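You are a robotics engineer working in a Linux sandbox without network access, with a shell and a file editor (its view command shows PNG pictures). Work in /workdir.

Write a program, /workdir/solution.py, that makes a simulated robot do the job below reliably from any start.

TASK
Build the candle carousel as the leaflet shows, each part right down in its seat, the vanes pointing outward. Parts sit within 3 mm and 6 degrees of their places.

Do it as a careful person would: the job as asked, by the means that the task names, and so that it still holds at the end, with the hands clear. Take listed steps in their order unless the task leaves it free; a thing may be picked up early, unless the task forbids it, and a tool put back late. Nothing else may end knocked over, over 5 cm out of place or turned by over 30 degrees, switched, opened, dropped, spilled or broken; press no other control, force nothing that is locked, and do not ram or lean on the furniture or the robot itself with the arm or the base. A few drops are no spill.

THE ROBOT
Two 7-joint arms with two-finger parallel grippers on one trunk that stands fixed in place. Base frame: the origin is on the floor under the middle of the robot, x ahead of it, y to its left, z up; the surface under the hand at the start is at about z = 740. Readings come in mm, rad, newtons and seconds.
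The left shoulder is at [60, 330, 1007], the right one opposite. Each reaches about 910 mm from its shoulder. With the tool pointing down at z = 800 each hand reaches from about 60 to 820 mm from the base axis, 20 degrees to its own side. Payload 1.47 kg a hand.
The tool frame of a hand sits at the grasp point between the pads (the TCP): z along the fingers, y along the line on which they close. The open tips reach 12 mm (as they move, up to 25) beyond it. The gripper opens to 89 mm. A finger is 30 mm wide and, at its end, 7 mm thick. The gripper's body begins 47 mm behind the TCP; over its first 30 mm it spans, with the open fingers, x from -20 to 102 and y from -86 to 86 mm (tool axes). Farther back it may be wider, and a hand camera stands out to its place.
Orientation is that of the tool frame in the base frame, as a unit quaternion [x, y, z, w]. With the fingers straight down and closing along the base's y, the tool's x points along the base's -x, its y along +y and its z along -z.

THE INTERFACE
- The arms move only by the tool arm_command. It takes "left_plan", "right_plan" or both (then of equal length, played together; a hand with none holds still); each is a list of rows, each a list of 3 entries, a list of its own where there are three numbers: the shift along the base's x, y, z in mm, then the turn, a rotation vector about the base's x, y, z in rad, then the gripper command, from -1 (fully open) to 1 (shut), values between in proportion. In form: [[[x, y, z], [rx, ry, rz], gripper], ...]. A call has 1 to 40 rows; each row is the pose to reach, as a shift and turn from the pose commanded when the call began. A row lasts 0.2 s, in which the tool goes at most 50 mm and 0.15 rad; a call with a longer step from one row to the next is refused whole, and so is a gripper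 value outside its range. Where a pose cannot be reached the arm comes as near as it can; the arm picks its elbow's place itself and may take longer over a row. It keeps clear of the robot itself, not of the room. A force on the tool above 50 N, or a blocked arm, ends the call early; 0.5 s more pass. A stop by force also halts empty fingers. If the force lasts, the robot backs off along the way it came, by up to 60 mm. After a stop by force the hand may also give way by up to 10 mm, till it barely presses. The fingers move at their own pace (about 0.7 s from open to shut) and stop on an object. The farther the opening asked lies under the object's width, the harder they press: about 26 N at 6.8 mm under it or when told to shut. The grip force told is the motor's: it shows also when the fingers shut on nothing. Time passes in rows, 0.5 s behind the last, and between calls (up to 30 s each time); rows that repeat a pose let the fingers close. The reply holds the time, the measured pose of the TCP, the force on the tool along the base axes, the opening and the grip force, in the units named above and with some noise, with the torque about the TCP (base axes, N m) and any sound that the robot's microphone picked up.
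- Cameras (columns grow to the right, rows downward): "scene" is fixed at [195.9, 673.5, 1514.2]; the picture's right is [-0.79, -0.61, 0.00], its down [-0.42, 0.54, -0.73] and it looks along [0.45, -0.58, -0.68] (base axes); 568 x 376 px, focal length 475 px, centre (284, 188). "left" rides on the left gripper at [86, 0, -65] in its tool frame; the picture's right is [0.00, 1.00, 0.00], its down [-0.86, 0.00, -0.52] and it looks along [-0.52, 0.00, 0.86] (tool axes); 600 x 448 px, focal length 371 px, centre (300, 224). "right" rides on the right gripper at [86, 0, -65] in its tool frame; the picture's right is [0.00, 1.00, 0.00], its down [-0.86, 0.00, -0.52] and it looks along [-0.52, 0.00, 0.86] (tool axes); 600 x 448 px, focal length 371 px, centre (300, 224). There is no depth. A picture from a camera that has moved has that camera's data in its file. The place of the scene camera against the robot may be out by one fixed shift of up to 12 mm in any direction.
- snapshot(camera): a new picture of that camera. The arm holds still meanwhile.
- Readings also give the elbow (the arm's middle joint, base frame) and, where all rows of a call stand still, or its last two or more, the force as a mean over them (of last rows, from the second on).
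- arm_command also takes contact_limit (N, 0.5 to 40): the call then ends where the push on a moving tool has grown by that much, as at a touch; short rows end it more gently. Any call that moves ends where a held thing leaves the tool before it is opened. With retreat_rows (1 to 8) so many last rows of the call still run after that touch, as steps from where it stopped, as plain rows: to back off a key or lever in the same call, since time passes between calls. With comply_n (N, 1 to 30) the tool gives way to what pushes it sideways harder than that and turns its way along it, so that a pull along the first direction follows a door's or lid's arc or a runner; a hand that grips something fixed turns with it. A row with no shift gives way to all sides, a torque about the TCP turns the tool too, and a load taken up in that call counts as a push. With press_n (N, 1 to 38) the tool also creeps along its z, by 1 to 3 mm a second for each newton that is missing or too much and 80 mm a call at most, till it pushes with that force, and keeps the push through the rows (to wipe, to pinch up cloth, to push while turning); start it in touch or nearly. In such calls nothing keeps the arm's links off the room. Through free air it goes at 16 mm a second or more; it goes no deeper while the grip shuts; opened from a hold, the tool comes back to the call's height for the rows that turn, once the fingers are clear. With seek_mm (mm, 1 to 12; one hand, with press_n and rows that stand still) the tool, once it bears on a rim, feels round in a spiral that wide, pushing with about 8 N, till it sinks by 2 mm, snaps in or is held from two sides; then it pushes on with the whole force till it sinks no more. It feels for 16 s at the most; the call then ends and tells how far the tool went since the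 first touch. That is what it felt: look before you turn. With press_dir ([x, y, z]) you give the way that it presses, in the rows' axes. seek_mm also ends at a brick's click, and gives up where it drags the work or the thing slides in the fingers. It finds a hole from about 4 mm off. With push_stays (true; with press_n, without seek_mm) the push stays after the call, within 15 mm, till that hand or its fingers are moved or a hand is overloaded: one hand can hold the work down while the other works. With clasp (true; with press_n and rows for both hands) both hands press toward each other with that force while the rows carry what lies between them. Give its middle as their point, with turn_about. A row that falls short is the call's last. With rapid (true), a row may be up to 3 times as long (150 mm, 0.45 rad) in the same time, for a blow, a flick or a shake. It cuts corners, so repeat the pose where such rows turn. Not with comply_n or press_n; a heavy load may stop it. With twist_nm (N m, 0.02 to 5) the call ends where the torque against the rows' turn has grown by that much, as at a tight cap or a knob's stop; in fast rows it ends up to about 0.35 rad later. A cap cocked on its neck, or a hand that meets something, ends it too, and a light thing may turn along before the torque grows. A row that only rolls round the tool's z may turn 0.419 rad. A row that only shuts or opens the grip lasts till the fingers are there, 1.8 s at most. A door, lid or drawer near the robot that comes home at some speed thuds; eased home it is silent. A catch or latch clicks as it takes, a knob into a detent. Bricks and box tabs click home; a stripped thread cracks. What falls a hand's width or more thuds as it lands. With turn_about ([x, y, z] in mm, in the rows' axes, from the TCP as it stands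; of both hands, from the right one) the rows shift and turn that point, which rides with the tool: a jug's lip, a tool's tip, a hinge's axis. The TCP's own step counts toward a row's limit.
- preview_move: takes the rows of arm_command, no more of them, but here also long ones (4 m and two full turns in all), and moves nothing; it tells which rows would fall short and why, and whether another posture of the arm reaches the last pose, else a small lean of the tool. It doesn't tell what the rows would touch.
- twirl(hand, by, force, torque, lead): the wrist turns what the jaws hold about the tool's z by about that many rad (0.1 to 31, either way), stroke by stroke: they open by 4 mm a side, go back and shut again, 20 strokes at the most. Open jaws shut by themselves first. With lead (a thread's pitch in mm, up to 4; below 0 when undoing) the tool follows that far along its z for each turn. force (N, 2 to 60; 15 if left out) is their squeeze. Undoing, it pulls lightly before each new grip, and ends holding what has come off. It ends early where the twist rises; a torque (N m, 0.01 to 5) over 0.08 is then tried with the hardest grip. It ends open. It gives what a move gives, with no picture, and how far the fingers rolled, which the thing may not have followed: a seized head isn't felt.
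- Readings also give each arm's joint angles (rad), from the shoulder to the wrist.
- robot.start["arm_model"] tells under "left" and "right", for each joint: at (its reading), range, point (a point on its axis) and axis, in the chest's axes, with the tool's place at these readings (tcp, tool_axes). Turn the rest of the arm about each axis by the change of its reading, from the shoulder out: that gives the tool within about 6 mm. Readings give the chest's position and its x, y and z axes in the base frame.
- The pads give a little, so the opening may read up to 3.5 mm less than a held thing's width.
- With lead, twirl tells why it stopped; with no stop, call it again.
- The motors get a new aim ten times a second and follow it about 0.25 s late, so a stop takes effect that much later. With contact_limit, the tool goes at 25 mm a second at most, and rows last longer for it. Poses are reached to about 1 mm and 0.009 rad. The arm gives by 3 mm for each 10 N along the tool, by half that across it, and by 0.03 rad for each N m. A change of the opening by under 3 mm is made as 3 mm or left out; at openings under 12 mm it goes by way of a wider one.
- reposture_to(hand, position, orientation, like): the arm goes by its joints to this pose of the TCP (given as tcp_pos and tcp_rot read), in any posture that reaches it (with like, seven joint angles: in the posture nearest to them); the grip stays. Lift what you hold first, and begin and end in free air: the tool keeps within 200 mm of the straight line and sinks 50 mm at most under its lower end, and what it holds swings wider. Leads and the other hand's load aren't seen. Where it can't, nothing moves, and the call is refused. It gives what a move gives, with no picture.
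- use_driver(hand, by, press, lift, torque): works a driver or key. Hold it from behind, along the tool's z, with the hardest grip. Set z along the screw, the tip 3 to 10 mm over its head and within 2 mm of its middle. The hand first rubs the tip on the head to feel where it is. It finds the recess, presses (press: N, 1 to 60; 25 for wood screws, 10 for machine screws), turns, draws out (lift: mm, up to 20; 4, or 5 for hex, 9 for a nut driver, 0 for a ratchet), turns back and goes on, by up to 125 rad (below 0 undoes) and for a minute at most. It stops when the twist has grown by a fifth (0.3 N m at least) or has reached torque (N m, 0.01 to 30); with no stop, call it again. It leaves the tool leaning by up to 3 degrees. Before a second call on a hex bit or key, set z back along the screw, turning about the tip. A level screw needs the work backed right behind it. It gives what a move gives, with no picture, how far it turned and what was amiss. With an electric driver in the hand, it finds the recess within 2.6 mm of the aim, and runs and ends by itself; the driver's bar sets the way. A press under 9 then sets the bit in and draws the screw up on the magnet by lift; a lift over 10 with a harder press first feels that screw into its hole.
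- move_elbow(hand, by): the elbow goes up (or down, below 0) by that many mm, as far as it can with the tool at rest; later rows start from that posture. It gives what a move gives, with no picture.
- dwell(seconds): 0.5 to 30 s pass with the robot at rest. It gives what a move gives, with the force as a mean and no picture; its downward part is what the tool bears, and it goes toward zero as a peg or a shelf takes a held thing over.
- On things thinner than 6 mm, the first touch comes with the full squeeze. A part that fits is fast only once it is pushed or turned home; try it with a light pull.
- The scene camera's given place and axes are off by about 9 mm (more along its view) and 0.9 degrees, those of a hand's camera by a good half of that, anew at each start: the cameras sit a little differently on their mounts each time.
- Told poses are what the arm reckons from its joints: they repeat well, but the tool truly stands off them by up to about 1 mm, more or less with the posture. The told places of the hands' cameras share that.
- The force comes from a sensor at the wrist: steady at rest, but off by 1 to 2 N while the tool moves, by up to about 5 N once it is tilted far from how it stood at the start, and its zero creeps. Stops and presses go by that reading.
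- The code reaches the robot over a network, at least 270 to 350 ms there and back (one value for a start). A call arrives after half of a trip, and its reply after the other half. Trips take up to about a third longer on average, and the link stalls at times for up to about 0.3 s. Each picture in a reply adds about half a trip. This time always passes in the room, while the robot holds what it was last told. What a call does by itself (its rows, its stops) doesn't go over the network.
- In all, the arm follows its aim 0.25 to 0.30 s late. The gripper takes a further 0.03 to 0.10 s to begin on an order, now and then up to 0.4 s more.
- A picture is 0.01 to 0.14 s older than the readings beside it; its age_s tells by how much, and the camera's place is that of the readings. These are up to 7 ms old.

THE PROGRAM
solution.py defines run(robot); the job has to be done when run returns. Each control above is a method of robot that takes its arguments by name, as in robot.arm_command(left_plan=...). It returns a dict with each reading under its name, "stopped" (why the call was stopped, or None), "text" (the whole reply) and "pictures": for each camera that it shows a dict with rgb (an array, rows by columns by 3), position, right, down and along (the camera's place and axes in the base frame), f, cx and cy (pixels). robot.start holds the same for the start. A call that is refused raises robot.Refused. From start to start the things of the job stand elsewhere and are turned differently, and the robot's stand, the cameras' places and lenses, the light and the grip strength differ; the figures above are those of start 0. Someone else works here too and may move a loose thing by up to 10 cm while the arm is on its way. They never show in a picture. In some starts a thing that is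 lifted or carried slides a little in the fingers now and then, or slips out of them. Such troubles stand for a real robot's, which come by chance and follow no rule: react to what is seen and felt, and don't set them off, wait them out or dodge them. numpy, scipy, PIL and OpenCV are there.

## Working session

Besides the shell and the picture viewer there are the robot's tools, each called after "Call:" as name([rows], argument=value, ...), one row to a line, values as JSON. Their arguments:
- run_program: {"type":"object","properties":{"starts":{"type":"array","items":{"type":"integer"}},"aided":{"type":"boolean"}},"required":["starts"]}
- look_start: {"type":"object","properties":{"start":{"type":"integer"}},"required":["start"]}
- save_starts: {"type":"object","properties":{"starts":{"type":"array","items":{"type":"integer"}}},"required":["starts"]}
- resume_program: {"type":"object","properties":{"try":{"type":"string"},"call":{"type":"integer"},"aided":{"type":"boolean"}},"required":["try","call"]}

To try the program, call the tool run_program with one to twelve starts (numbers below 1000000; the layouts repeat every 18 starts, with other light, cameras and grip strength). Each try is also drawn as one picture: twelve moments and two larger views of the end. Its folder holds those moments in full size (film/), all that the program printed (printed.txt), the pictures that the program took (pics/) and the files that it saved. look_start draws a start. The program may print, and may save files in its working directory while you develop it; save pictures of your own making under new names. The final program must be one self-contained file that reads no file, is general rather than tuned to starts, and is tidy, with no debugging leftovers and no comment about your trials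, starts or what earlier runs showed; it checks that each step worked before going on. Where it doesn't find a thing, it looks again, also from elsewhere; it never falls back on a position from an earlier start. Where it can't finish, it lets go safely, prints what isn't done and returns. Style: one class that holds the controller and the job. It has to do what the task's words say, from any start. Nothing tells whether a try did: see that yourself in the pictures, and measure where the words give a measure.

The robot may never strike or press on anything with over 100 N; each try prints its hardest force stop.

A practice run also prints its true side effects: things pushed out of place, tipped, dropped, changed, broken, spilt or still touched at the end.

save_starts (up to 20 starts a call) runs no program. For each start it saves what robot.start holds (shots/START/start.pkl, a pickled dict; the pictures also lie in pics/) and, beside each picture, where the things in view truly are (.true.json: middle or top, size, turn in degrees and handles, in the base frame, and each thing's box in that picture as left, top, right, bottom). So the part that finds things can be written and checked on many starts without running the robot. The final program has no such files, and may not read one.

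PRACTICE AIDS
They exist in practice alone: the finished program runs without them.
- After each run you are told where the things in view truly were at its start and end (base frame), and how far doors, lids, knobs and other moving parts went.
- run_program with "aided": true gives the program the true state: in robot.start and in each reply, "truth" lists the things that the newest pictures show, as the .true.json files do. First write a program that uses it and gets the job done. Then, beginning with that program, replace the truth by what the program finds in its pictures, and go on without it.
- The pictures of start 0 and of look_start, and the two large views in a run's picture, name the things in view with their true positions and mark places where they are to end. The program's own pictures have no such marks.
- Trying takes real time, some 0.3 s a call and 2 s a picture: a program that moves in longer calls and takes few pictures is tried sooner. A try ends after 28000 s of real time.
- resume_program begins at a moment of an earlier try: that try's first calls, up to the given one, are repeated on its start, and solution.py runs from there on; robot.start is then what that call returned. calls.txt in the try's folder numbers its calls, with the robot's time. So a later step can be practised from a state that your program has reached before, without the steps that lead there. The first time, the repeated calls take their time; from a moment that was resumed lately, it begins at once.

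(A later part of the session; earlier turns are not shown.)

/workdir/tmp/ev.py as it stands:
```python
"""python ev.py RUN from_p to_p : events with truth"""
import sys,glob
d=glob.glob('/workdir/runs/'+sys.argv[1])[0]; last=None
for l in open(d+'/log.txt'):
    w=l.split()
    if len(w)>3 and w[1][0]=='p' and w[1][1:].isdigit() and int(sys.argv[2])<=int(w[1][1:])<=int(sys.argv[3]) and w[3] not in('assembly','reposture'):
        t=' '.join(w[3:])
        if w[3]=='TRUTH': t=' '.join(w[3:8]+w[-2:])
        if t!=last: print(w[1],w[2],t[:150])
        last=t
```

Call:
run_program(starts=[144,145,146,147,148,149,151,154], aided=true)

```text
start 144: the program ran to its end; ended at 1304 s after 508 calls; force stops 0; side effects: none; picture: runs/027_start144/film.png
truly, at the start (base frame, mm): carousel base middle [667.0, -84.0, 760.0], turned 82.0 degrees; carousel turntable middle [580.0, 193.0, 756.0], turned -100.0 degrees; little fir tree middle [383.0, 59.0, 768.0], turned -62.0 degrees; little fir tree middle [728.0, 295.0, 768.0], turned 70.0 degrees; little fir tree middle [743.0, 173.0, 768.0], turned 177.0 degrees; carousel pillar middle [673.0, 185.0, 830.0], turned -90.0 degrees; carousel pillar middle [673.0, 125.0, 830.0], turned -90.0 degrees; cross beam middle [675.0, 443.0, 747.0], turned -141.0 degrees; brass spindle middle [674.0, 243.0, 826.0], turned -90.0 degrees; carousel candle middle [508.0, -475.0, 778.0], turned -90.0 degrees; carousel candle middle [558.0, -475.0, 778.0], turned -90.0 degrees; carousel candle middle [608.0, -475.0, 778.0], turned -90.0 degrees; carousel candle middle [658.0, -475.0, 778.0], turned -90.0 degrees; vane hub middle [807.0, 260.0, 748.0], turned -130.0 degrees; carousel vane middle [431.0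, -83.0, 747.0], turned -163.0 degrees; carousel vane middle [490.0, -315.0, 762.0], turned 0.0 degrees
truly, at the end (base frame, mm): carousel base middle [636.0, -95.0, 760.0], turned 72.0 degrees; carousel turntable middle [636.0, -94.0, 781.0], turned -65.0 degrees; little fir tree middle [663.0, -80.0, 793.0], turned -124.0 degrees; little fir tree middle [634.0, -158.0, 773.0], turned -77.0 degrees; little fir tree middle [611.0, -75.0, 792.0], turned 170.0 degrees; carousel pillar middle [657.0, -32.0, 822.0], turned -122.0 degrees; carousel pillar middle [615.0, -157.0, 822.0], turned -122.0 degrees; cross beam middle [637.0, -95.0, 889.0], turned 71.0 degrees; brass spindle middle [626.0, -32.0, 774.0], turned 173.0 degrees; carousel candle middle [947.0, -471.0, 747.0], turned -27.0 degrees; carousel candle middle [558.0, -475.0, 778.0], turned -90.0 degrees; carousel candle middle [608.0, -475.0, 778.0], turned -90.0 degrees; carousel candle middle [658.0, -475.0, 778.0], turned -90.0 degrees; vane hub middle [807.0, 260.0, 748.0], turned -130.0 degrees; carousel vane middle [431.0, -83.0, 747.0], turned -163.0 degrees; carousel vane middle [640.0, -385.0, 762.0], turned 0.0 degrees
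Setback: the spindle slipped out of the fingers
Setback: the spindle doesn't go into its seat
Setback: the candle slipped out of the fingers
Setback: a tree isn't right down in its seat
Setback: no tree can be reached and put in
Setback: no tree can be reached and put in
Setback: no tree can be reached and put in
Setback: no tree can be reached and put in
Setback: no tree can be reached and put in
Setback: no tree can be reached and put in
Setback: no tree can be reached and put in
Setback: no tree can be reached and put in
Not in their seats: tree, candle, candle, candle, candle, hub, vane, vane, vane, vane, vane, vane

start 145: the program ran to its end; ended at 1794 s after 878 calls; force stops 0; side effects: none; picture: runs/027_start145/film.png
truly, at the start (base frame, mm): carousel base middle [598.0, -71.0, 760.0], turned -90.0 degrees; carousel turntable middle [447.0, 257.0, 756.0], turned 155.0 degrees; little fir tree middle [651.0, 313.0, 768.0], turned -98.0 degrees; little fir tree middle [401.0, 154.0, 768.0], turned -148.0 degrees; little fir tree middle [828.0, 202.0, 768.0], turned -164.0 degrees; carousel pillar middle [673.0, 185.0, 830.0], turned -90.0 degrees; carousel pillar middle [673.0, 125.0, 830.0], turned -90.0 degrees; cross beam middle [593.0, 155.0, 747.0], turned -80.0 degrees; brass spindle middle [674.0, 243.0, 826.0], turned -90.0 degrees; carousel candle middle [508.0, -475.0, 778.0], turned -90.0 degrees; carousel candle middle [558.0, -475.0, 778.0], turned -90.0 degrees; carousel candle middle [608.0, -475.0, 778.0], turned -90.0 degrees; carousel candle middle [658.0, -475.0, 778.0], turned -90.0 degrees; vane hub middle [394.0, -15.0, 748.0], turned 128.0 degrees; carousel vane middle [490.0, -245.0, 762.0], turned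 0.0 degrees; carousel vane middle [490.0, -315.0, 762.0], turned 0.0 degrees
truly, at the end (base frame, mm): carousel base middle [598.0, -71.0, 760.0], turned -90.0 degrees; carousel turntable middle [599.0, -71.0, 780.0], turned 124.0 degrees; little fir tree middle [597.0, -41.0, 793.0], turned -94.0 degrees; little fir tree middle [626.0, -84.0, 793.0], turned -40.0 degrees; little fir tree middle [574.0, -88.0, 793.0], turned 107.0 degrees; carousel pillar middle [599.0, -137.0, 822.0], turned -122.0 degrees; carousel pillar middle [598.0, -5.0, 822.0], turned 51.0 degrees; cross beam middle [599.0, -72.0, 889.0], turned -90.0 degrees; brass spindle middle [599.0, -71.0, 855.0], turned 1.0 degrees; carousel candle middle [658.0, -10.0, 798.0], turned -29.0 degrees; carousel candle middle [539.0, -132.0, 798.0], turned 89.0 degrees; carousel candle middle [538.0, -11.0, 798.0], turned -44.0 degrees; vane hub middle [599.0, -72.0, 922.0], turned 106.0 degrees; carousel vane middle [663.0, -87.0, 931.0], turned -14.0 degrees; carousel vane middle [535.0, -56.0, 931.0], turned 166.0 degrees; carousel vane middle [644.0, -25.0, 931.0], turned 46.0 degrees
Setback: the pillar slipped out of the fingers
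Setback: the pillar has been moved
Setback: the beam slipped out of the fingers
Setback: the spindle slipped out of the fingers
Setback: the spindle doesn't go into its seat
Setback: the candle slipped out of the fingers
The carousel is built.

start 146: the program ran to its end; ended at 1872 s after 758 calls; force stops 0; side effects: none; picture: runs/027_start146/film.png
truly, at the start (base frame, mm): carousel base middle [479.0, 16.0, 760.0], turned -87.0 degrees; carousel turntable middle [384.0, 263.0, 756.0], turned 11.0 degrees; little fir tree middle [473.0, 257.0, 768.0], turned -79.0 degrees; little fir tree middle [487.0, 304.0, 768.0], turned -55.0 degrees; little fir tree middle [571.0, 507.0, 768.0], turned 107.0 degrees; carousel pillar middle [623.0, 285.0, 830.0], turned -90.0 degrees; carousel pillar middle [623.0, 225.0, 830.0], turned -90.0 degrees; cross beam middle [654.0, 82.0, 747.0], turned -105.0 degrees; brass spindle middle [624.0, 343.0, 826.0], turned -90.0 degrees; carousel candle middle [458.0, -375.0, 778.0], turned -90.0 degrees; carousel candle middle [508.0, -375.0, 778.0], turned -90.0 degrees; carousel candle middle [558.0, -375.0, 778.0], turned -90.0 degrees; carousel candle middle [608.0, -375.0, 778.0], turned -90.0 degrees; vane hub middle [698.0, 330.0, 748.0], turned 98.0 degrees; carousel vane middle [440.0, -145.0, 762.0], turned 0.0 degrees; carousel vane middle [440.0, -215.0, 762.0], turned 0.0 degrees
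truly, at the end (base frame, mm): carousel base middle [479.0, 16.0, 760.0], turned -87.0 degrees; carousel turntable middle [479.0, 16.0, 780.0], turned -17.0 degrees; little fir tree middle [500.0, -6.0, 793.0], turned -59.0 degrees; little fir tree middle [488.0, 45.0, 793.0], turned -103.0 degrees; little fir tree middle [450.0, 10.0, 793.0], turned 72.0 degrees; carousel pillar middle [483.0, -49.0, 822.0], turned -120.0 degrees; carousel pillar middle [475.0, 83.0, 822.0], turned -88.0 degrees; cross beam middle [479.0, 16.0, 889.0], turned -86.0 degrees; brass spindle middle [479.0, 16.0, 855.0], turned -129.0 degrees; carousel candle middle [415.0, 72.0, 798.0], turned -166.0 degrees; carousel candle middle [543.0, -40.0, 798.0], turned -58.0 degrees; carousel candle middle [423.0, -47.0, 798.0], turned 79.0 degrees; vane hub middle [479.0, 16.0, 922.0], turned 63.0 degrees; carousel vane middle [544.0, 19.0, 931.0], turned 3.0 degrees; carousel vane middle [515.0, -39.0, 931.0], turned -57.0 degrees; carousel vane middle [444.0, 71.0, 931.0], turned 123.0 degrees
Setback: the tree slipped out of the fingers
Setback: the tree slipped out of the fingers
Setback: the tree slipped out of the fingers
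Setback: the pillar slipped out of the fingers
Setback: the candle slipped out of the fingers
Setback: the vane slipped out of the fingers
Setback: the grip on the vane isn't right
Setback: the grip on the vane isn't right
The carousel is built.

start 147: the program ran to its end; ended at 1265 s after 579 calls; force stops 0; side effects: none; picture: runs/027_start147/film.png
truly, at the start (base frame, mm): carousel base middle [614.0, -33.0, 760.0], turned -82.0 degrees; carousel turntable middle [559.0, 201.0, 756.0], turned 144.0 degrees; little fir tree middle [442.0, 316.0, 768.0], turned 1.0 degrees; little fir tree middle [766.0, 126.0, 768.0], turned 125.0 degrees; little fir tree middle [868.0, 346.0, 768.0], turned 6.0 degrees; carousel pillar middle [723.0, 235.0, 830.0], turned -90.0 degrees; carousel pillar middle [723.0, 175.0, 830.0], turned -90.0 degrees; cross beam middle [577.0, 314.0, 747.0], turned -172.0 degrees; brass spindle middle [724.0, 293.0, 826.0], turned -90.0 degrees; carousel candle middle [558.0, -425.0, 778.0], turned -90.0 degrees; carousel candle middle [608.0, -425.0, 778.0], turned -90.0 degrees; carousel candle middle [658.0, -425.0, 778.0], turned -90.0 degrees; carousel candle middle [708.0, -425.0, 778.0], turned -90.0 degrees; vane hub middle [811.0, 248.0, 748.0], turned -166.0 degrees; carousel vane middle [442.0, -182.0, 747.0], turned -93.0 degrees; carousel vane middle [562.0, -199.0, 747.0], turned -3.0 degrees
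truly, at the end (base frame, mm): carousel base middle [591.0, -40.0, 760.0], turned -68.0 degrees; carousel turntable middle [591.0, -40.0, 780.0], turned 143.0 degrees; little fir tree middle [621.0, -44.0, 793.0], turned 22.0 degrees; little fir tree middle [580.0, -12.0, 793.0], turned 11.0 degrees; little fir tree middle [573.0, -64.0, 793.0], turned -108.0 degrees; carousel pillar middle [566.0, 22.0, 822.0], turned -94.0 degrees; carousel pillar middle [615.0, -101.0, 822.0], turned -96.0 degrees; cross beam middle [591.0, -40.0, 889.0], turned 112.0 degrees; brass spindle middle [591.0, -39.0, 855.0], turned -99.0 degrees; carousel candle middle [513.0, -7.0, 798.0], turned -114.0 degrees; carousel candle middle [669.0, -74.0, 798.0], turned -99.0 degrees; carousel candle middle [625.0, 38.0, 798.0], turned -41.0 degrees; carousel candle middle [557.0, -118.0, 798.0], turned 52.0 degrees; vane hub middle [591.0, -39.0, 922.0], turned 158.0 degrees; carousel vane middle [583.0, 26.0, 930.0], turned 98.0 degrees; carousel vane middle [601.0, -104.0, 931.0], turned -82.0 degrees
Setback: the beam has been moved
Setback: the candle slipped out of the fingers
Setback: the base wasn't found again
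The carousel is built.

start 148: the program ran to its end; ended at 1338 s after 592 calls; force stops 0; side effects: none; picture: runs/027_start148/film.png
truly, at the start (base frame, mm): carousel base middle [566.0, 64.0, 760.0], turned -88.0 degrees; carousel turntable middle [459.0, 294.0, 756.0], turned -114.0 degrees; little fir tree middle [540.0, 509.0, 768.0], turned -61.0 degrees; little fir tree middle [719.0, 223.0, 768.0], turned -38.0 degrees; little fir tree middle [461.0, 554.0, 768.0], turned -87.0 degrees; carousel pillar middle [623.0, 335.0, 830.0], turned -90.0 degrees; carousel pillar middle [623.0, 275.0, 830.0], turned -90.0 degrees; cross beam middle [563.0, 348.0, 747.0], turned -100.0 degrees; brass spindle middle [624.0, 393.0, 826.0], turned -90.0 degrees; carousel candle middle [458.0, -325.0, 778.0], turned -90.0 degrees; carousel candle middle [508.0, -325.0, 778.0], turned -90.0 degrees; carousel candle middle [558.0, -325.0, 778.0], turned -90.0 degrees; carousel candle middle [608.0, -325.0, 778.0], turned -90.0 degrees; vane hub middle [348.0, 358.0, 748.0], turned -8.0 degrees; carousel vane middle [335.0, -126.0, 747.0], turned -81.0 degrees; carousel vane middle [440.0, -165.0, 762.0], turned 0.0 degrees
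truly, at the end (base frame, mm): carousel base middle [566.0, 64.0, 760.0], turned -88.0 degrees; carousel turntable middle [566.0, 63.0, 780.0], turned -138.0 degrees; little fir tree middle [575.0, 92.0, 793.0], turned -73.0 degrees; little fir tree middle [537.0, 57.0, 793.0], turned -51.0 degrees; carousel pillar middle [564.0, 130.0, 822.0], turned 7.0 degrees; carousel pillar middle [568.0, -2.0, 822.0], turned -104.0 degrees; cross beam middle [566.0, 63.0, 889.0], turned -88.0 degrees; brass spindle middle [566.0, 63.0, 855.0], turned -133.0 degrees; carousel candle middle [628.0, 6.0, 798.0], turned -116.0 degrees; carousel candle middle [508.0, 1.0, 798.0], turned -58.0 degrees; vane hub middle [567.0, 63.0, 922.0], turned -59.0 degrees; carousel vane middle [600.0, 6.0, 931.0], turned -59.0 degrees; carousel vane middle [501.0, 62.0, 931.0], turned -179.0 degrees; carousel vane middle [632.0, 63.0, 931.0], turned 1.0 degrees; carousel vane middle [535.0, 5.0, 931.0], turned -119.0 degrees; carousel vane middle [599.0, 120.0, 931.0], turned 61.0 degrees
Setback: the tree slipped out of the fingers
Setback: the pillar slipped out of the fingers
Setback: the fingers met something beside the pillar
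Setback: the vane slipped out of the fingers
The carousel is built.

start 149: the program ran to its end; ended at 1650 s after 678 calls; force stops 0; side effects: none; picture: runs/027_start149/film.png
truly, at the start (base frame, mm): carousel base middle [556.0, 6.0, 760.0], turned 95.0 degrees; carousel turntable middle [536.0, 262.0, 756.0], turned -74.0 degrees; little fir tree middle [433.0, 231.0, 768.0], turned 33.0 degrees; little fir tree middle [536.0, 497.0, 768.0], turned 112.0 degrees; little fir tree middle [795.0, 308.0, 768.0], turned -90.0 degrees; carousel pillar middle [723.0, 235.0, 830.0], turned -90.0 degrees; carousel pillar middle [723.0, 175.0, 830.0], turned -90.0 degrees; cross beam middle [652.0, 230.0, 747.0], turned 110.0 degrees; brass spindle middle [724.0, 293.0, 826.0], turned -90.0 degrees; carousel candle middle [558.0, -425.0, 778.0], turned -90.0 degrees; carousel candle middle [608.0, -425.0, 778.0], turned -90.0 degrees; carousel candle middle [658.0, -425.0, 778.0], turned -90.0 degrees; carousel candle middle [708.0, -425.0, 778.0], turned -90.0 degrees; vane hub middle [774.0, 77.0, 748.0], turned -111.0 degrees; carousel vane middle [540.0, -195.0, 762.0], turned 0.0 degrees; carousel vane middle [540.0, -265.0, 762.0], turned 0.0 degrees
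truly, at the end (base frame, mm): carousel base middle [557.0, 5.0, 760.0], turned 95.0 degrees; carousel turntable middle [557.0, 5.0, 780.0], turned -106.0 degrees; little fir tree middle [536.0, -15.0, 793.0], turned 84.0 degrees; little fir tree middle [550.0, 34.0, 793.0], turned -88.0 degrees; carousel pillar middle [551.0, 71.0, 822.0], turned -112.0 degrees; carousel pillar middle [563.0, -60.0, 822.0], turned -116.0 degrees; cross beam middle [557.0, 5.0, 889.0], turned 95.0 degrees; brass spindle middle [558.0, 5.0, 855.0], turned -116.0 degrees; carousel candle middle [492.0, 60.0, 798.0], turned -119.0 degrees; carousel candle middle [622.0, -49.0, 798.0], turned -115.0 degrees; carousel candle middle [612.0, 70.0, 798.0], turned -28.0 degrees; vane hub middle [558.0, 6.0, 922.0], turned -130.0 degrees; carousel vane middle [599.0, 56.0, 931.0], turned 50.0 degrees; carousel vane middle [622.0, -5.0, 931.0], turned -10.0 degrees; carousel vane middle [493.0, 16.0, 931.0], turned 171.0 degrees; carousel vane middle [516.0, -45.0, 931.0], turned -130.0 degrees
Setback: the tree slipped out of the fingers
Setback: the fingers met something beside the tree
Setback: the beam slipped out of the fingers
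Setback: the candle slipped out of the fingers
Setback: the hub slipped out of the fingers
Setback: the vane slipped out of the fingers
The carousel is built.

start 151: the program ran to its end; ended at 1090 s after 517 calls; force stops 0; side effects: none; picture: runs/027_start151/film.png
truly, at the start (base frame, mm): carousel base middle [632.0, 35.0, 760.0], turned -158.0 degrees; carousel turntable middle [816.0, 420.0, 756.0], turned -19.0 degrees; little fir tree middle [546.0, 508.0, 768.0], turned -57.0 degrees; little fir tree middle [725.0, 228.0, 768.0], turned -106.0 degrees; little fir tree middle [579.0, 356.0, 768.0], turned -18.0 degrees; carousel pillar middle [673.0, 285.0, 830.0], turned -90.0 degrees; carousel pillar middle [673.0, 225.0, 830.0], turned -90.0 degrees; cross beam middle [549.0, 271.0, 747.0], turned -13.0 degrees; brass spindle middle [674.0, 343.0, 826.0], turned -90.0 degrees; carousel candle middle [508.0, -375.0, 778.0], turned -90.0 degrees; carousel candle middle [558.0, -375.0, 778.0], turned -90.0 degrees; carousel candle middle [608.0, -375.0, 778.0], turned -90.0 degrees; carousel candle middle [658.0, -375.0, 778.0], turned -90.0 degrees; vane hub middle [394.0, 194.0, 748.0], turned 98.0 degrees; carousel vane middle [490.0, -145.0, 762.0], turned 0.0 degrees; carousel vane middle [490.0, -215.0, 762.0], turned 0.0 degrees
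truly, at the end (base frame, mm): carousel base middle [632.0, 35.0, 760.0], turned -158.0 degrees; carousel turntable middle [632.0, 35.0, 780.0], turned -54.0 degrees; little fir tree middle [656.0, 52.0, 793.0], turned -80.0 degrees; little fir tree middle [605.0, 47.0, 793.0], turned -9.0 degrees; little fir tree middle [635.0, 5.0, 793.0], turned -29.0 degrees; carousel pillar middle [694.0, 59.0, 822.0], turned -111.0 degrees; carousel pillar middle [571.0, 10.0, 822.0], turned -110.0 degrees; cross beam middle [632.0, 35.0, 889.0], turned 22.0 degrees; brass spindle middle [632.0, 35.0, 855.0], turned -115.0 degrees; carousel candle middle [710.0, 1.0, 798.0], turned 171.0 degrees; carousel candle middle [666.0, 113.0, 798.0], turned 21.0 degrees; carousel candle middle [598.0, -44.0, 798.0], turned -100.0 degrees; carousel candle middle [554.0, 68.0, 798.0], turned 8.0 degrees; vane hub middle [632.0, 35.0, 922.0], turned 98.0 degrees; carousel vane middle [692.0, 11.0, 931.0], turned -22.0 degrees; carousel vane middle [683.0, 76.0, 931.0], turned 38.0 degrees
Setback: the beam slipped out of the fingers
Setback: the vane slipped out of the fingers
The carousel is built.

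start 154: the program ran to its end; ended at 1388 s after 607 calls; force stops 0; side effects: none; picture: runs/027_start154/film.png
truly, at the start (base frame, mm): carousel base middle [655.0, -35.0, 760.0], turned -87.0 degrees; carousel turntable middle [450.0, -38.0, 756.0], turned 90.0 degrees; little fir tree middle [433.0, 117.0, 768.0], turned -39.0 degrees; little fir tree middle [522.0, 232.0, 768.0], turned 22.0 degrees; little fir tree middle [853.0, 271.0, 768.0], turned -157.0 degrees; carousel pillar middle [723.0, 185.0, 830.0], turned -90.0 degrees; carousel pillar middle [723.0, 125.0, 830.0], turned -90.0 degrees; cross beam middle [626.0, 195.0, 747.0], turned -87.0 degrees; brass spindle middle [724.0, 243.0, 826.0], turned -90.0 degrees; carousel candle middle [558.0, -475.0, 778.0], turned -90.0 degrees; carousel candle middle [608.0, -475.0, 778.0], turned -90.0 degrees; carousel candle middle [658.0, -475.0, 778.0], turned -90.0 degrees; carousel candle middle [708.0, -475.0, 778.0], turned -90.0 degrees; vane hub middle [754.0, 429.0, 748.0], turned 175.0 degrees; carousel vane middle [559.0, -226.0, 747.0], turned 66.0 degrees; carousel vane middle [435.0, -335.0, 747.0], turned 79.0 degrees
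truly, at the end (base frame, mm): carousel base middle [627.0, -57.0, 760.0], turned -91.0 degrees; carousel turntable middle [627.0, -57.0, 780.0], turned 59.0 degrees; little fir tree middle [627.0, -87.0, 793.0], turned -40.0 degrees; little fir tree middle [602.0, -41.0, 793.0], turned -174.0 degrees; carousel pillar middle [629.0, 9.0, 822.0], turned -108.0 degrees; carousel pillar middle [626.0, -123.0, 822.0], turned -120.0 degrees; cross beam middle [627.0, -57.0, 889.0], turned -91.0 degrees; brass spindle middle [628.0, -57.0, 855.0], turned -44.0 degrees; carousel candle middle [686.0, -118.0, 798.0], turned -121.0 degrees; carousel candle middle [689.0, 2.0, 798.0], turned 11.0 degrees; carousel candle middle [568.0, 5.0, 798.0], turned -61.0 degrees; carousel candle middle [566.0, -115.0, 798.0], turned -61.0 degrees; vane hub middle [628.0, -57.0, 922.0], turned 135.0 degrees; carousel vane middle [675.0, -103.0, 931.0], turned -45.0 degrees; carousel vane middle [612.0, -120.0, 931.0], turned -105.0 degrees; carousel vane middle [645.0, 6.0, 931.0], turned 75.0 degrees
Setback: the spindle slipped out of the fingers
Setback: the spindle has been moved
Setback: the hub has been moved
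Setback: the hub slipped out of the fingers
The carousel is built.
```

```bash
cd /workdir; python tmp/dg.py 027_start144 027_start147 027_start145 | cut -c1-1100; python tmp/ev.py 027_start144 76 125 | grep -v " try " | grep -v "SEATED tree" | cut -c1-165 | head -90
```

```text
027_start144 | refit 0.67 p60 pillar; load 0.3 p22 turntable; assembly 0.24 p90 ; seated 0.17 p126 tree;
    p46:treex3 | p76:TEST DROP spindle 2 11 [709.38 107.78 946.77] | p76:TROUBLE the spindle slipped out of the fingers | p79:RELAY spindle left 4.70 [458.43 14.38 743.22] | p82:PLAN spindle 3.60 p82 | p90:AGAIN spindle | p95:spindlex4 | p95:AGAIN spindle | p101:AGAIN spindle | p102:TROUBLE the spindle doesn't go into its seat | p102:PLAN spindle 3.90 p82 | p110:AGAIN spindle | p118:DRAG left 0 [-44. 0.] | p123:TEST DROP candle 6 14 [ 691.69 -286.27 888.61] | p123:TROUBLE the candle slipped out of the fingers | p126:TROUBLE a tree isn't right down in its seat | p129:SEARCH {'candle': 1} | p141:TROUBLE no tree can be reached and put in | p144:TROUBLE no tree can be reached and put in | p147:TROUBLE no tree can be reached and put in | p150:TROUBLE no tree can be reached and put in | p153:TROUBLE no tree can be reached and put in | p156:TROUBLE no tree can be reached and put in | p159:TROUBLE no tree can be reached and put in | p162:TROUBLE no tree can be reached and put in
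027_start145 | refit 0.28 p68 pillar; load 0.74 p38 tree; assembly 0.0 p107 ; seated 0.69 p137 spindle;
    p53:TEST DROP pillar 1 8 [660.96 3.86 902.5 ] | p53:TROUBLE the pillar slipped out of the fingers | p64:RELAY pillar left 4.90 [393.03 141.43 784.41] | p67:PLAN pillar 1.10 p89 | p68:TROUBLE the pillar has been moved | p71:PLAN pillar 2.10 p-89 | p82:TEST DROP beam 2 10 [588.98 114.2 926.07] | p82:TROUBLE the beam slipped out of the fingers | p96:TEST DROP spindle 3 11 [671.18 73.27 967.78] | p96:TROUBLE the spindle slipped out of the fingers | p99:RELAY spindle left 6.60 [541.79 148.94 757.8 ] | p102:PLAN spindle 2.90 p-89 | p110:AGAIN spindle | p114:spindlex13 | p114:AGAIN spindle | p118:spindlex13 | p118:AGAIN spindle | p119:TROUBLE the spindle doesn't go into its seat | p119:PLAN spindle 3.70 p-89 | p125:spindlex13 | p125:AGAIN spindle | p129:spindlex13 | p129:AGAIN spindle | p134:spindlex5 | p140:TEST DROP candle 1 10 [ 589.43 -388.34 842.1 ] | p140:TROUBLE the candle slipped out of the fingers | p223:RELAY vane right 5.30 [396.52 28.17 752.5 ]
027_start147 | refit 0.0 p68 beam; load 0.55 p38 tree; assembly 0.11 p124 ; seated 0.74 p89 spindle;
    p68:TROUBLE the beam has been moved | p92:TEST DROP candle 4 11 [ 676.18 -229.49 879.8 ] | p92:TROUBLE the candle slipped out of the fingers | p119:DRAG right 0 [-38.11 -22. ] | p121:BASE LOST | p124:TROUBLE the base wasn't found again | p124:RELAY candle right 8.10 [456.77 124.26 746.73] | p127:PLAN candle 1.20 p89 | p131:BASE LOST | p136:candlex2 | p179:RELAY vane right 6.70 [490.87 196.33 751.53] | p189:astray left [ -3.27 3.25 -17.07 0.03 -0.43 -0.53]  | p190:RELAY vane right 4.50 [491.77 196.18 752.08]
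p76 c198 refit spindle 0.91 97 [-1.77 0.65 -0. 0.25 0.75 1.31] [-0.18 0.12 -0.11]
p76 c199 gripped spindle 15.60 [-1.54 -0.28 -1.02 0.7 -0.82 -1.13]
p76 c201 TEST DROP spindle 2 11 [709.38 107.78 946.77]
p76 c202 TROUBLE the spindle slipped out of the fingers
p79 c208 SEARCH {} spindle [698.42 206.82 742.97 51.34 76.64 -53.31]
p79 c208 RELAY spindle left 4.70 [458.43 14.38 743.22]
p80 c210 refit spindle 0.72 199 [ 2.58 1.92 -0.02 1.03 0.31 -1.37] [ 0.11 0.03 -0.1 ]
p81 c212 TRUTH spindle (729.00 131.00 746.00) tilt 88
p81 c212 refit spindle 0.94 164 [-2.1 -1.51 -0.02 -0.93 -0.8 1.2 ] [-1.43 -0.71 0. ]
p82 c214 refit spindle 0.91 141 [-1.32 -0.74 -0.01 -0.12 -0.52 0.62] [-0.31 -0.15 -0.06]
p82 c215 gripped spindle 16.00 [ 0.25 2.4 0.18 0.49 0.46 -0.73]
p82 c221 PLAN spindle left 3.60 pitch 82
p83 c223 TRUTH spindle (492.00 89.00 746.00) tilt 88
p83 c223 refit spindle 0.85 146 [ 2.55 -1.38 -0.03 0.11 -0.11 0.47] [ 0.07 -0.04 -0.11]
p84 c225 refit spindle 0.96 161 [-0.09 -0.35 -0.07 -0.34 0.04 0.06] [-0.04 0.23 -0.18]
p85 c227 refit spindle 0.77 126 [ 0.13 0.35 -0.1 0.22 0.02 0.02] [ 0.2 0.05 -0.16]
p85 c228 gripped spindle 15.60 [-0.44 0.58 0.21 0.05 0.13 -0.09]
p86 c233 load spindle 0.94 98 [ 3.66 0.55 -0.17 -0.23 1.45 -0. ] 0.94 98 [ 4.05 0.56 -1.26 -0.24 1.92 -0.01]
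p86 c233 tip [0. 0. 0. 0. 0. 0.]
p87 c235 load spindle 0.90 88 [ 0.22 0.18 -0.01 -0.08 0.09 -0. ] 0.92 87 [ 0.61 0.15 -0.79 -0.07 0.46 -0. ]
p88 c237 load spindle 0.91 89 [ 0.41 -0.05 -0.02 0.01 0.18 -0. ] 0.94 87 [ 1.07 -0.03 -0.86 -0. 0.68 -0. ]
p89 c268 TRUTH pillar (680.00 -19.00 822.00) tilt 3
p89 c268 TRUTH pillar (661.00 -150.00 822.00) tilt 3
p89 c268 TRUTH beam (674.00 -86.00 889.00) tilt 3
p89 c268 TRUTH spindle (661.00 -78.00 909.00) tilt 5
p89 c268 load spindle 0.92 76 [-0.7 -0.2 0.03 0.08 -0.44 -0. ] 0.88 81 [-3.24 -0.27 -0.83 0.1 -1.32 0. ]
p89 c271 DOWN spindle [ 0.47 -0.38 0.02]
p90 c272 TRUTH pillar (683.00 -20.00 823.00) tilt 5
p90 c272 TRUTH pillar (664.00 -150.00 823.00) tilt 5
p90 c272 TRUTH beam (680.00 -86.00 889.00) tilt 5
p90 c272 TRUTH spindle (663.00 -81.00 856.00) tilt 6
p90 c272 AGAIN spindle
p91 c275 TRUTH spindle (708.00 -171.00 998.00) tilt 6
p91 c275 load spindle 0.87 99 [-2.65 -0.1 0.06 0.04 -1.22 0. ] 0.96 99 [-6.52 -0.2 -1.86 0.07 -2.49 -0. ]
p91 c275 tip [0. 0. 0. 0. 0. 0.]
p92 c278 TRUTH spindle (709.00 -171.00 998.00) tilt 5
p92 c278 load spindle 0.89 100 [-1.56 -0.05 0.05 0.02 -0.72 -0. ] 0.93 99 [-4.69 -0.14 -1.76 0.04 -1.63 -0. ]
p92 c278 tip [0. 0. 0. 0. 0. 0.]
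p93 c280 TRUTH spindle (664.00 -81.00 998.00) tilt 4
p93 c280 load spindle 0.88 92 [-0.51 -0.01 0.02 0. -0.25 -0. ] 0.93 91 [-4. -0.11 -0.88 0.04 -1.52 -0. ]
p94 c282 TRUTH spindle (664.00 -82.00 984.00) tilt 4
p94 c282 load spindle 0.89 89 [-0.61 0. 0.02 -0. -0.28 -0. ] 0.94 91 [-3.56 -0.11 -0.99 0.04 -1.3 0. ]
p95 c295 TRUTH pillar (679.00 -19.00 822.00) tilt 2
p95 c295 TRUTH beam (673.00 -85.00 889.00) tilt 2
p95 c295 TRUTH spindle (660.00 -80.00 909.00) tilt 9
p95 c295 load spindle 0.83 88 [-0.92 0.26 0.03 -0.12 -0.43 -0.01] 0.93 94 [-8.41 0.08 -1.25 -0.06 -3.4 -0.01]
p95 c295 AGAIN spindle
p96 c298 TRUTH base (667.00 -84.00 760.00) tilt 0
p96 c298 TRUTH turntable (668.00 -84.00 780.00) tilt 0
p96 c298 TRUTH tree (663.00 -114.00 793.00) tilt 0
p96 c298 TRUTH pillar (660.00 -150.00 822.00) tilt 2
p96 c298 TRUTH spindle (706.00 -169.00 999.00) tilt 8
p96 c298 load spindle 0.92 97 [-3.02 0.24 0.08 -0.09 -1.36 0. ] 0.94 100 [-8.37 0.14 -1.76 -0.07 -3.28 -0. ]
p96 c298 tip [0. 0. 0. 0. 0. 0.]
p97 c301 TRUTH base (667.00 -84.00 760.00) tilt 0
p97 c301 TRUTH turntable (668.00 -84.00 780.00) tilt 0
p97 c301 TRUTH tree (663.00 -114.00 793.00) tilt 0
p97 c301 TRUTH pillar (660.00 -150.00 822.00) tilt 2
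p97 c301 TRUTH beam (673.00 -85.00 889.00) tilt 2
p97 c301 TRUTH spindle (485.00 11.00 999.00) tilt 7
p97 c301 load spindle 0.80 90 [-0.12 -1.08 0.01 0.36 -0.12 -0.02] 0.90 89 [-8.15 -1.28 -2.09 0.44 -3.05 -0.02]
p97 c301 tip [0. 0. 0. 0. 0. 0.]
p98 c303 TRUTH base (667.00 -84.00 760.00) tilt 0
p98 c303 TRUTH turntable (668.00 -84.00 780.00) tilt 0
p98 c303 TRUTH tree (663.00 -114.00 793.00) tilt 0
p98 c303 TRUTH pillar (660.00 -150.00 822.00) tilt 2
p98 c303 TRUTH spindle (665.00 -80.00 999.00) tilt 7
p98 c303 load spindle 0.91 94 [-1.43 0.89 0.05 -0.29 -0.6 0.01] 0.91 95 [-7.86 0.8 -1.25 -0.27 -3.06 0.01]
p99 c305 TRUTH base (667.00 -84.00 760.00) tilt 0
p99 c305 TRUTH tree (663.00 -114.00 793.00) tilt 0
p99 c305 TRUTH pillar (679.00 -19.00 822.00) tilt 2
p99 c305 TRUTH beam (673.00 -85.00 889.00) tilt 2
p99 c305 TRUTH spindle (664.00 -79.00 986.00) tilt 7
p99 c305 load spindle 0.91 92 [-1.38 0.81 0.05 -0.26 -0.6 0.02] 0.89 92 [-6.65 0.72 -1.18 -0.24 -2.53 0.01]
p100 c309 TRUTH pillar (680.00 -19.00 822.00) tilt 3
p100 c309 TRUTH beam (675.00 -85.00 889.00) tilt 3
p100 c309 TRUTH spindle (662.00 -80.00 910.00) tilt 7
p100 c309 load spindle 0.89 92 [-1.99 0.69 0.07 -0.23 -0.84 0.01] 0.90 96 [-6.68 0.64 -0.86 -0.21 -2.63 0.01]
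p100 c312 DOWN spindle [ 0.73 0.08 -0.64]
p101 c313 TRUTH pillar (683.00 -20.00 823.00) tilt 6
p101 c313 TRUTH pillar (664.00 -150.00 823.00) tilt 6
p101 c313 TRUTH beam (681.00 -86.00 889.00) tilt 6
p101 c313 TRUTH spindle (663.00 -80.00 856.00) tilt 7
p101 c313 AGAIN spindle
p102 c316 TRUTH spindle (485.00 10.00 999.00) tilt 7
p102 c316 load spindle 0.78 89 [-0.81 -0.27 0.03 0.1 -0.36 -0. ] 0.87 88 [-8.27 -0.48 -2.09 0.18 -3.04 -0. ]
p102 c316 tip [0. 0. 0. 0. 0. 0.]
p102 c316 TROUBLE the spindle doesn't go into its seat
p102 c321 PLAN spindle right 3.90 pitch 82
p103 c326 refit spindle 0.83 137 [ 0.91 0.11 0. 0.24 -0.15 0.29] [0.01 0.01 0. ]
```

```bash
cd /workdir; python tmp/ev.py 027_start144 100 124 | head -120; wc -l src/*
```

```text
p100 c309 TRUTH pillar (680.00 -19.00 822.00) tilt 3
p100 c309 TRUTH beam (675.00 -85.00 889.00) tilt 3
p100 c309 TRUTH spindle (662.00 -80.00 910.00) tilt 7
p100 c309 load spindle 0.89 92 [-1.99 0.69 0.07 -0.23 -0.84 0.01] 0.90 96 [-6.68 0.64 -0.86 -0.21 -2.63 0.01]
p100 c311 try spindle (0 0) [ 0.42 -0.32 -0.04] [ 0.13 0.05 -6.19]
p100 c312 DOWN spindle [ 0.73 0.08 -0.64]
p101 c313 TRUTH pillar (683.00 -20.00 823.00) tilt 6
p101 c313 TRUTH pillar (664.00 -150.00 823.00) tilt 6
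p101 c313 TRUTH beam (681.00 -86.00 889.00) tilt 6
p101 c313 TRUTH spindle (663.00 -80.00 856.00) tilt 7
p101 c313 AGAIN spindle
p102 c316 TRUTH spindle (485.00 10.00 999.00) tilt 7
p102 c316 load spindle 0.78 89 [-0.81 -0.27 0.03 0.1 -0.36 -0. ] 0.87 88 [-8.27 -0.48 -2.09 0.18 -3.04 -0. ]
p102 c316 tip [0. 0. 0. 0. 0. 0.]
p102 c316 TROUBLE the spindle doesn't go into its seat
p102 c321 PLAN spindle right 3.90 pitch 82
p103 c326 refit spindle 0.83 137 [ 0.91 0.11 0. 0.24 -0.15 0.29] [0.01 0.01 0. ]
p104 c328 refit spindle 0.92 150 [ 0.27 0.2 0.06 0.24 -0.08 0.02] [ 0.11 -0.13 0.18]
p105 c330 refit spindle 0.70 137 [ 0.12 -0.02 0.03 0.09 0.27 0.03] [ 0.07 -0.03 -0.16]
p105 c331 gripped spindle 15.60 [ 0.62 0.26 -0.87 0.15 0.1 0.07]
p106 c336 TRUTH spindle (713.00 6.00 996.00) tilt 1
p106 c336 load spindle 0.98 115 [ 5.7 0.8 -0.25 -0.36 2.19 -0.01] 0.94 114 [ 3.98 0.74 0.35 -0.33 1.24 -0.01]
p106 c336 tip [0. 0. 0. 0. 0. 0.]
p107 c339 load spindle 0.94 109 [ 0.27 -0.18 -0.01 0.07 0.11 -0. ] 0.93 109 [ 1.83 -0.17 0.75 0.07 0.57 0. ]
p108 c341 load spindle 0.93 110 [ 0.77 -0.02 -0.02 -0.01 0.31 -0. ] 0.94 110 [ 2.38 0.04 0.43 -0.03 0.87 -0. ]
p108 c343 try spindle (0 0) [-0.4 -0.02 0.25] [-0.88 1.27 3.19]
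p108 c346 try spindle (1 0) [ 0.76 0.06 -0.22] [ 0.6 0.44 -0.12]
p108 c349 try spindle (-1 0) [ 0.35 -1.14 -0.38] [-0.34 -1.14 -0.12]
p108 c352 try spindle (0 1) [ 0.1 -0.13 -0.24] [-0.57 0.42 -0.08]
p108 c355 try spindle (0 -1) [ 0.31 -0. -0.16] [-0.34 0.49 -0.2 ]
p108 c358 try spindle (2 0.50) [ 0.92 0.5 -0.66] [ 0.22 0.85 -1.45]
p108 c361 try spindle (-2 -0.50) [-0.22 -1.81 0.46] [ 0.5 -1.48 -5.74]
p109 c363 TRUTH pillar (680.00 -19.00 822.00) tilt 3
p109 c363 TRUTH pillar (662.00 -150.00 822.00) tilt 3
p109 c363 TRUTH beam (675.00 -85.00 889.00) tilt 3
p109 c363 TRUTH spindle (662.00 -85.00 909.00) tilt 8
p109 c363 load spindle 0.70 79 [-1.16 -0.34 0.03 0.1 -0.42 -0.01] 0.73 83 [-5.88 -0.42 -0.41 0.13 -2.34 -0.01]
p109 c365 try spindle (0 0) [0.14 0.41 0.37] [-0.46 -0.1 -6.06]
p109 c366 DOWN spindle [-0.02 0.08 -0.23]
p110 c367 TRUTH pillar (683.00 -20.00 823.00) tilt 6
p110 c367 TRUTH pillar (664.00 -150.00 823.00) tilt 6
p110 c367 TRUTH beam (681.00 -86.00 889.00) tilt 6
p110 c367 TRUTH spindle (661.00 -87.00 855.00) tilt 8
p110 c367 AGAIN spindle
p111 c370 TRUTH spindle (706.00 4.00 995.00) tilt 9
p111 c370 load spindle 0.87 111 [-3.54 -0.68 0.08 0.26 -1.45 -0. ] 0.94 110 [-7.93 -0.79 -0.66 0.31 -3.23 -0. ]
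p111 c370 tip [0. 0. 0. 0. 0. 0.]
p112 c375 TRUTH spindle (706.00 3.00 999.00) tilt 7
p112 c375 load spindle 0.93 111 [-2.03 -0.05 0.06 0.02 -0.9 0. ] 0.98 110 [-6.31 -0.15 -0.3 0.06 -2.7 0. ]
p112 c375 tip [0. 0. 0. 0. 0. 0.]
p113 c377 TRUTH spindle (662.00 -87.00 999.00) tilt 6
p113 c377 load spindle 0.86 106 [-0.97 0.04 0.04 0. -0.44 0. ] 0.86 105 [-3.63 -0.02 -0.25 0.03 -1.52 0. ]
p114 c379 TRUTH spindle (663.00 -86.00 984.00) tilt 6
p114 c379 load spindle 0.94 105 [-1.07 -0. 0.04 0.01 -0.48 0. ] 0.94 104 [-3.75 -0.05 -0.18 0.04 -1.58 0. ]
p114 c381 try spindle (0 0) [ 0.53 -0.2 0.05] [-0.07 0.56 -1.48]
p114 c384 try spindle (1 0) [-0.6 -0.66 -0.19] [ 0.03 -0.17 -6.39]
p115 c386 TRUTH pillar (680.00 -19.00 822.00) tilt 3
p115 c386 TRUTH pillar (662.00 -150.00 822.00) tilt 3
p115 c386 TRUTH beam (675.00 -85.00 889.00) tilt 3
p115 c386 TRUTH spindle (661.00 -88.00 907.00) tilt 7
p115 c386 load spindle 0.71 85 [-3.3 0.11 0.08 -0.08 -1.07 -0.01] 0.70 85 [-5.92 0.04 0.69 -0.04 -2.1 -0.01]
p115 c388 try spindle (0 0) [ 0.18 -0.47 0.28] [ 0.17 -0.2 -6.52]
p115 c389 DOWN spindle [-0.44 -0.46 1.81]
p115 c390 DOWN spindle [-1.04 2.06 1.6 ]
p115 c391 DOWN spindle [-1.33 2.41 1.57]
p116 c392 TRUTH tree (693.00 -74.00 796.00) tilt 4
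p116 c392 TRUTH tree (661.00 -115.00 793.00) tilt 4
p116 c392 TRUTH pillar (684.00 -20.00 823.00) tilt 6
p116 c392 TRUTH pillar (665.00 -151.00 823.00) tilt 6
p116 c392 TRUTH beam (682.00 -87.00 889.00) tilt 6
p116 c392 TRUTH spindle (662.00 -87.00 855.00) tilt 8
p117 c394 TRUTH pillar (681.00 -19.00 822.00) tilt 4
p117 c394 TRUTH pillar (663.00 -150.00 823.00) tilt 4
p117 c394 TRUTH beam (677.00 -85.00 889.00) tilt 4
p117 c394 TRUTH spindle (659.00 -87.00 856.00) tilt 6
p118 c396 TRUTH tree (691.00 -65.00 793.00) tilt 4
p118 c396 TRUTH tree (676.00 -147.00 773.00) tilt 110
p118 c396 TRUTH tree (639.00 -70.00 792.00) tilt 4
p118 c396 TRUTH spindle (646.00 -25.00 774.00) tilt 94
p118 c396 SEATED spindle 0.41 204 [-0.16 -0.17 -2.25 0.72 -0.29 0.01]
p118 c396 DRAG left 0 [-44. 0.]
p119 c400 TRUTH tree (691.00 -65.00 793.00) tilt 4
p119 c400 TRUTH tree (676.00 -147.00 773.00) tilt 110
p119 c400 TRUTH tree (639.00 -70.00 792.00) tilt 4
p119 c400 TRUTH spindle (646.00 -25.00 774.00) tilt 94
p120 c406 TRUTH base (636.00 -95.00 760.00) tilt 0
p120 c406 TRUTH turntable (636.00 -94.00 781.00) tilt 4
p120 c406 TRUTH tree (663.00 -80.00 793.00) tilt 4
p120 c406 TRUTH tree (634.00 -158.00 773.00) tilt 110
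p120 c406 TRUTH tree (611.00 -75.00 792.00) tilt 4
p120 c406 TRUTH pillar (657.00 -32.00 822.00) tilt 0
p120 c406 TRUTH pillar (615.00 -157.00 822.00) tilt 0
p120 c406 TRUTH beam (637.00 -95.00 889.00) tilt 0
p120 c406 TRUTH spindle (626.00 -32.00 774.00) tilt 94
p120 c406 PLAN candle right 6.10 pitch 0
p121 c409 TRUTH base (636.00 -95.00 760.00) tilt 0
p121 c409 TRUTH tree (634.00 -158.00 773.00) tilt 110
p121 c409 TRUTH pillar (657.00 -32.00 822.00) tilt 0
p121 c409 TRUTH spindle (626.00 -32.00 774.00) tilt 94
p121 c409 refit candle 0.92 38 [-0.42 0.46 0. 0. 0. 0.01] [-0.02 0.02 -0.01]
p122 c411 TRUTH base (636.00 -95.00 760.00) tilt 0
p122 c411 TRUTH tree (634.00 -158.00 773.00) tilt 110
p122 c411 TRUTH pillar (657.00 -32.00 822.00) tilt 0
p122 c411 TRUTH spindle (626.00 -32.00 774.00) tilt 94
p122 c411 refit candle 0.94 63 [ 0.19 0.08 -0. 0. -0. -0.81] [ 0.06 0.05 -0.08]
p123 c413 TRUTH base (636.00 -95.00 760.00) tilt 0
p123 c413 TRUTH tree (634.00 -158.00 773.00) tilt 110
p123 c413 TRUTH pillar (657.00 -32.00 822.00) tilt 0
p123 c413 TRUTH spindle (626.00 -32.00 774.00) tilt 94
p123 c413 refit candle 0.92 80 [ 0.08 -0.06 -0. 0. -0. 0.1 ] [ 0.08 0. -0.02]
p123 c414 gripped candle 14.00 [-0.13 0.46 0.15 -0.04 0.11 0.01]
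p123 c416 TEST DROP candle 6 14 [ 691.69 -286.27 888.61]
p123 c417 TROUBLE the candle slipped out of the fingers
p124 c419 TRUTH base (636.00 -95.00 760.00) tilt 0
p124 c419 TRUTH tree (634.00 -158.00 773.00) tilt 110
p124 c419 TRUTH pillar (657.00 -32.00 822.00) tilt 0
p124 c419 TRUTH beam (637.00 -95.00 889.00) tilt 0
p124 c419 TRUTH spindle (626.00 -32.00 774.00) tilt 94
p124 c419 TRUTH candle (947.00 -471.00 747.00) tilt 90
   58 src/a_geom.py
  101 src/b_parts.py
  202 src/c_vision.py
  173 src/d_search.py
  260 src/e_plan.py
  838 src/f_job.py
 1632 total
```

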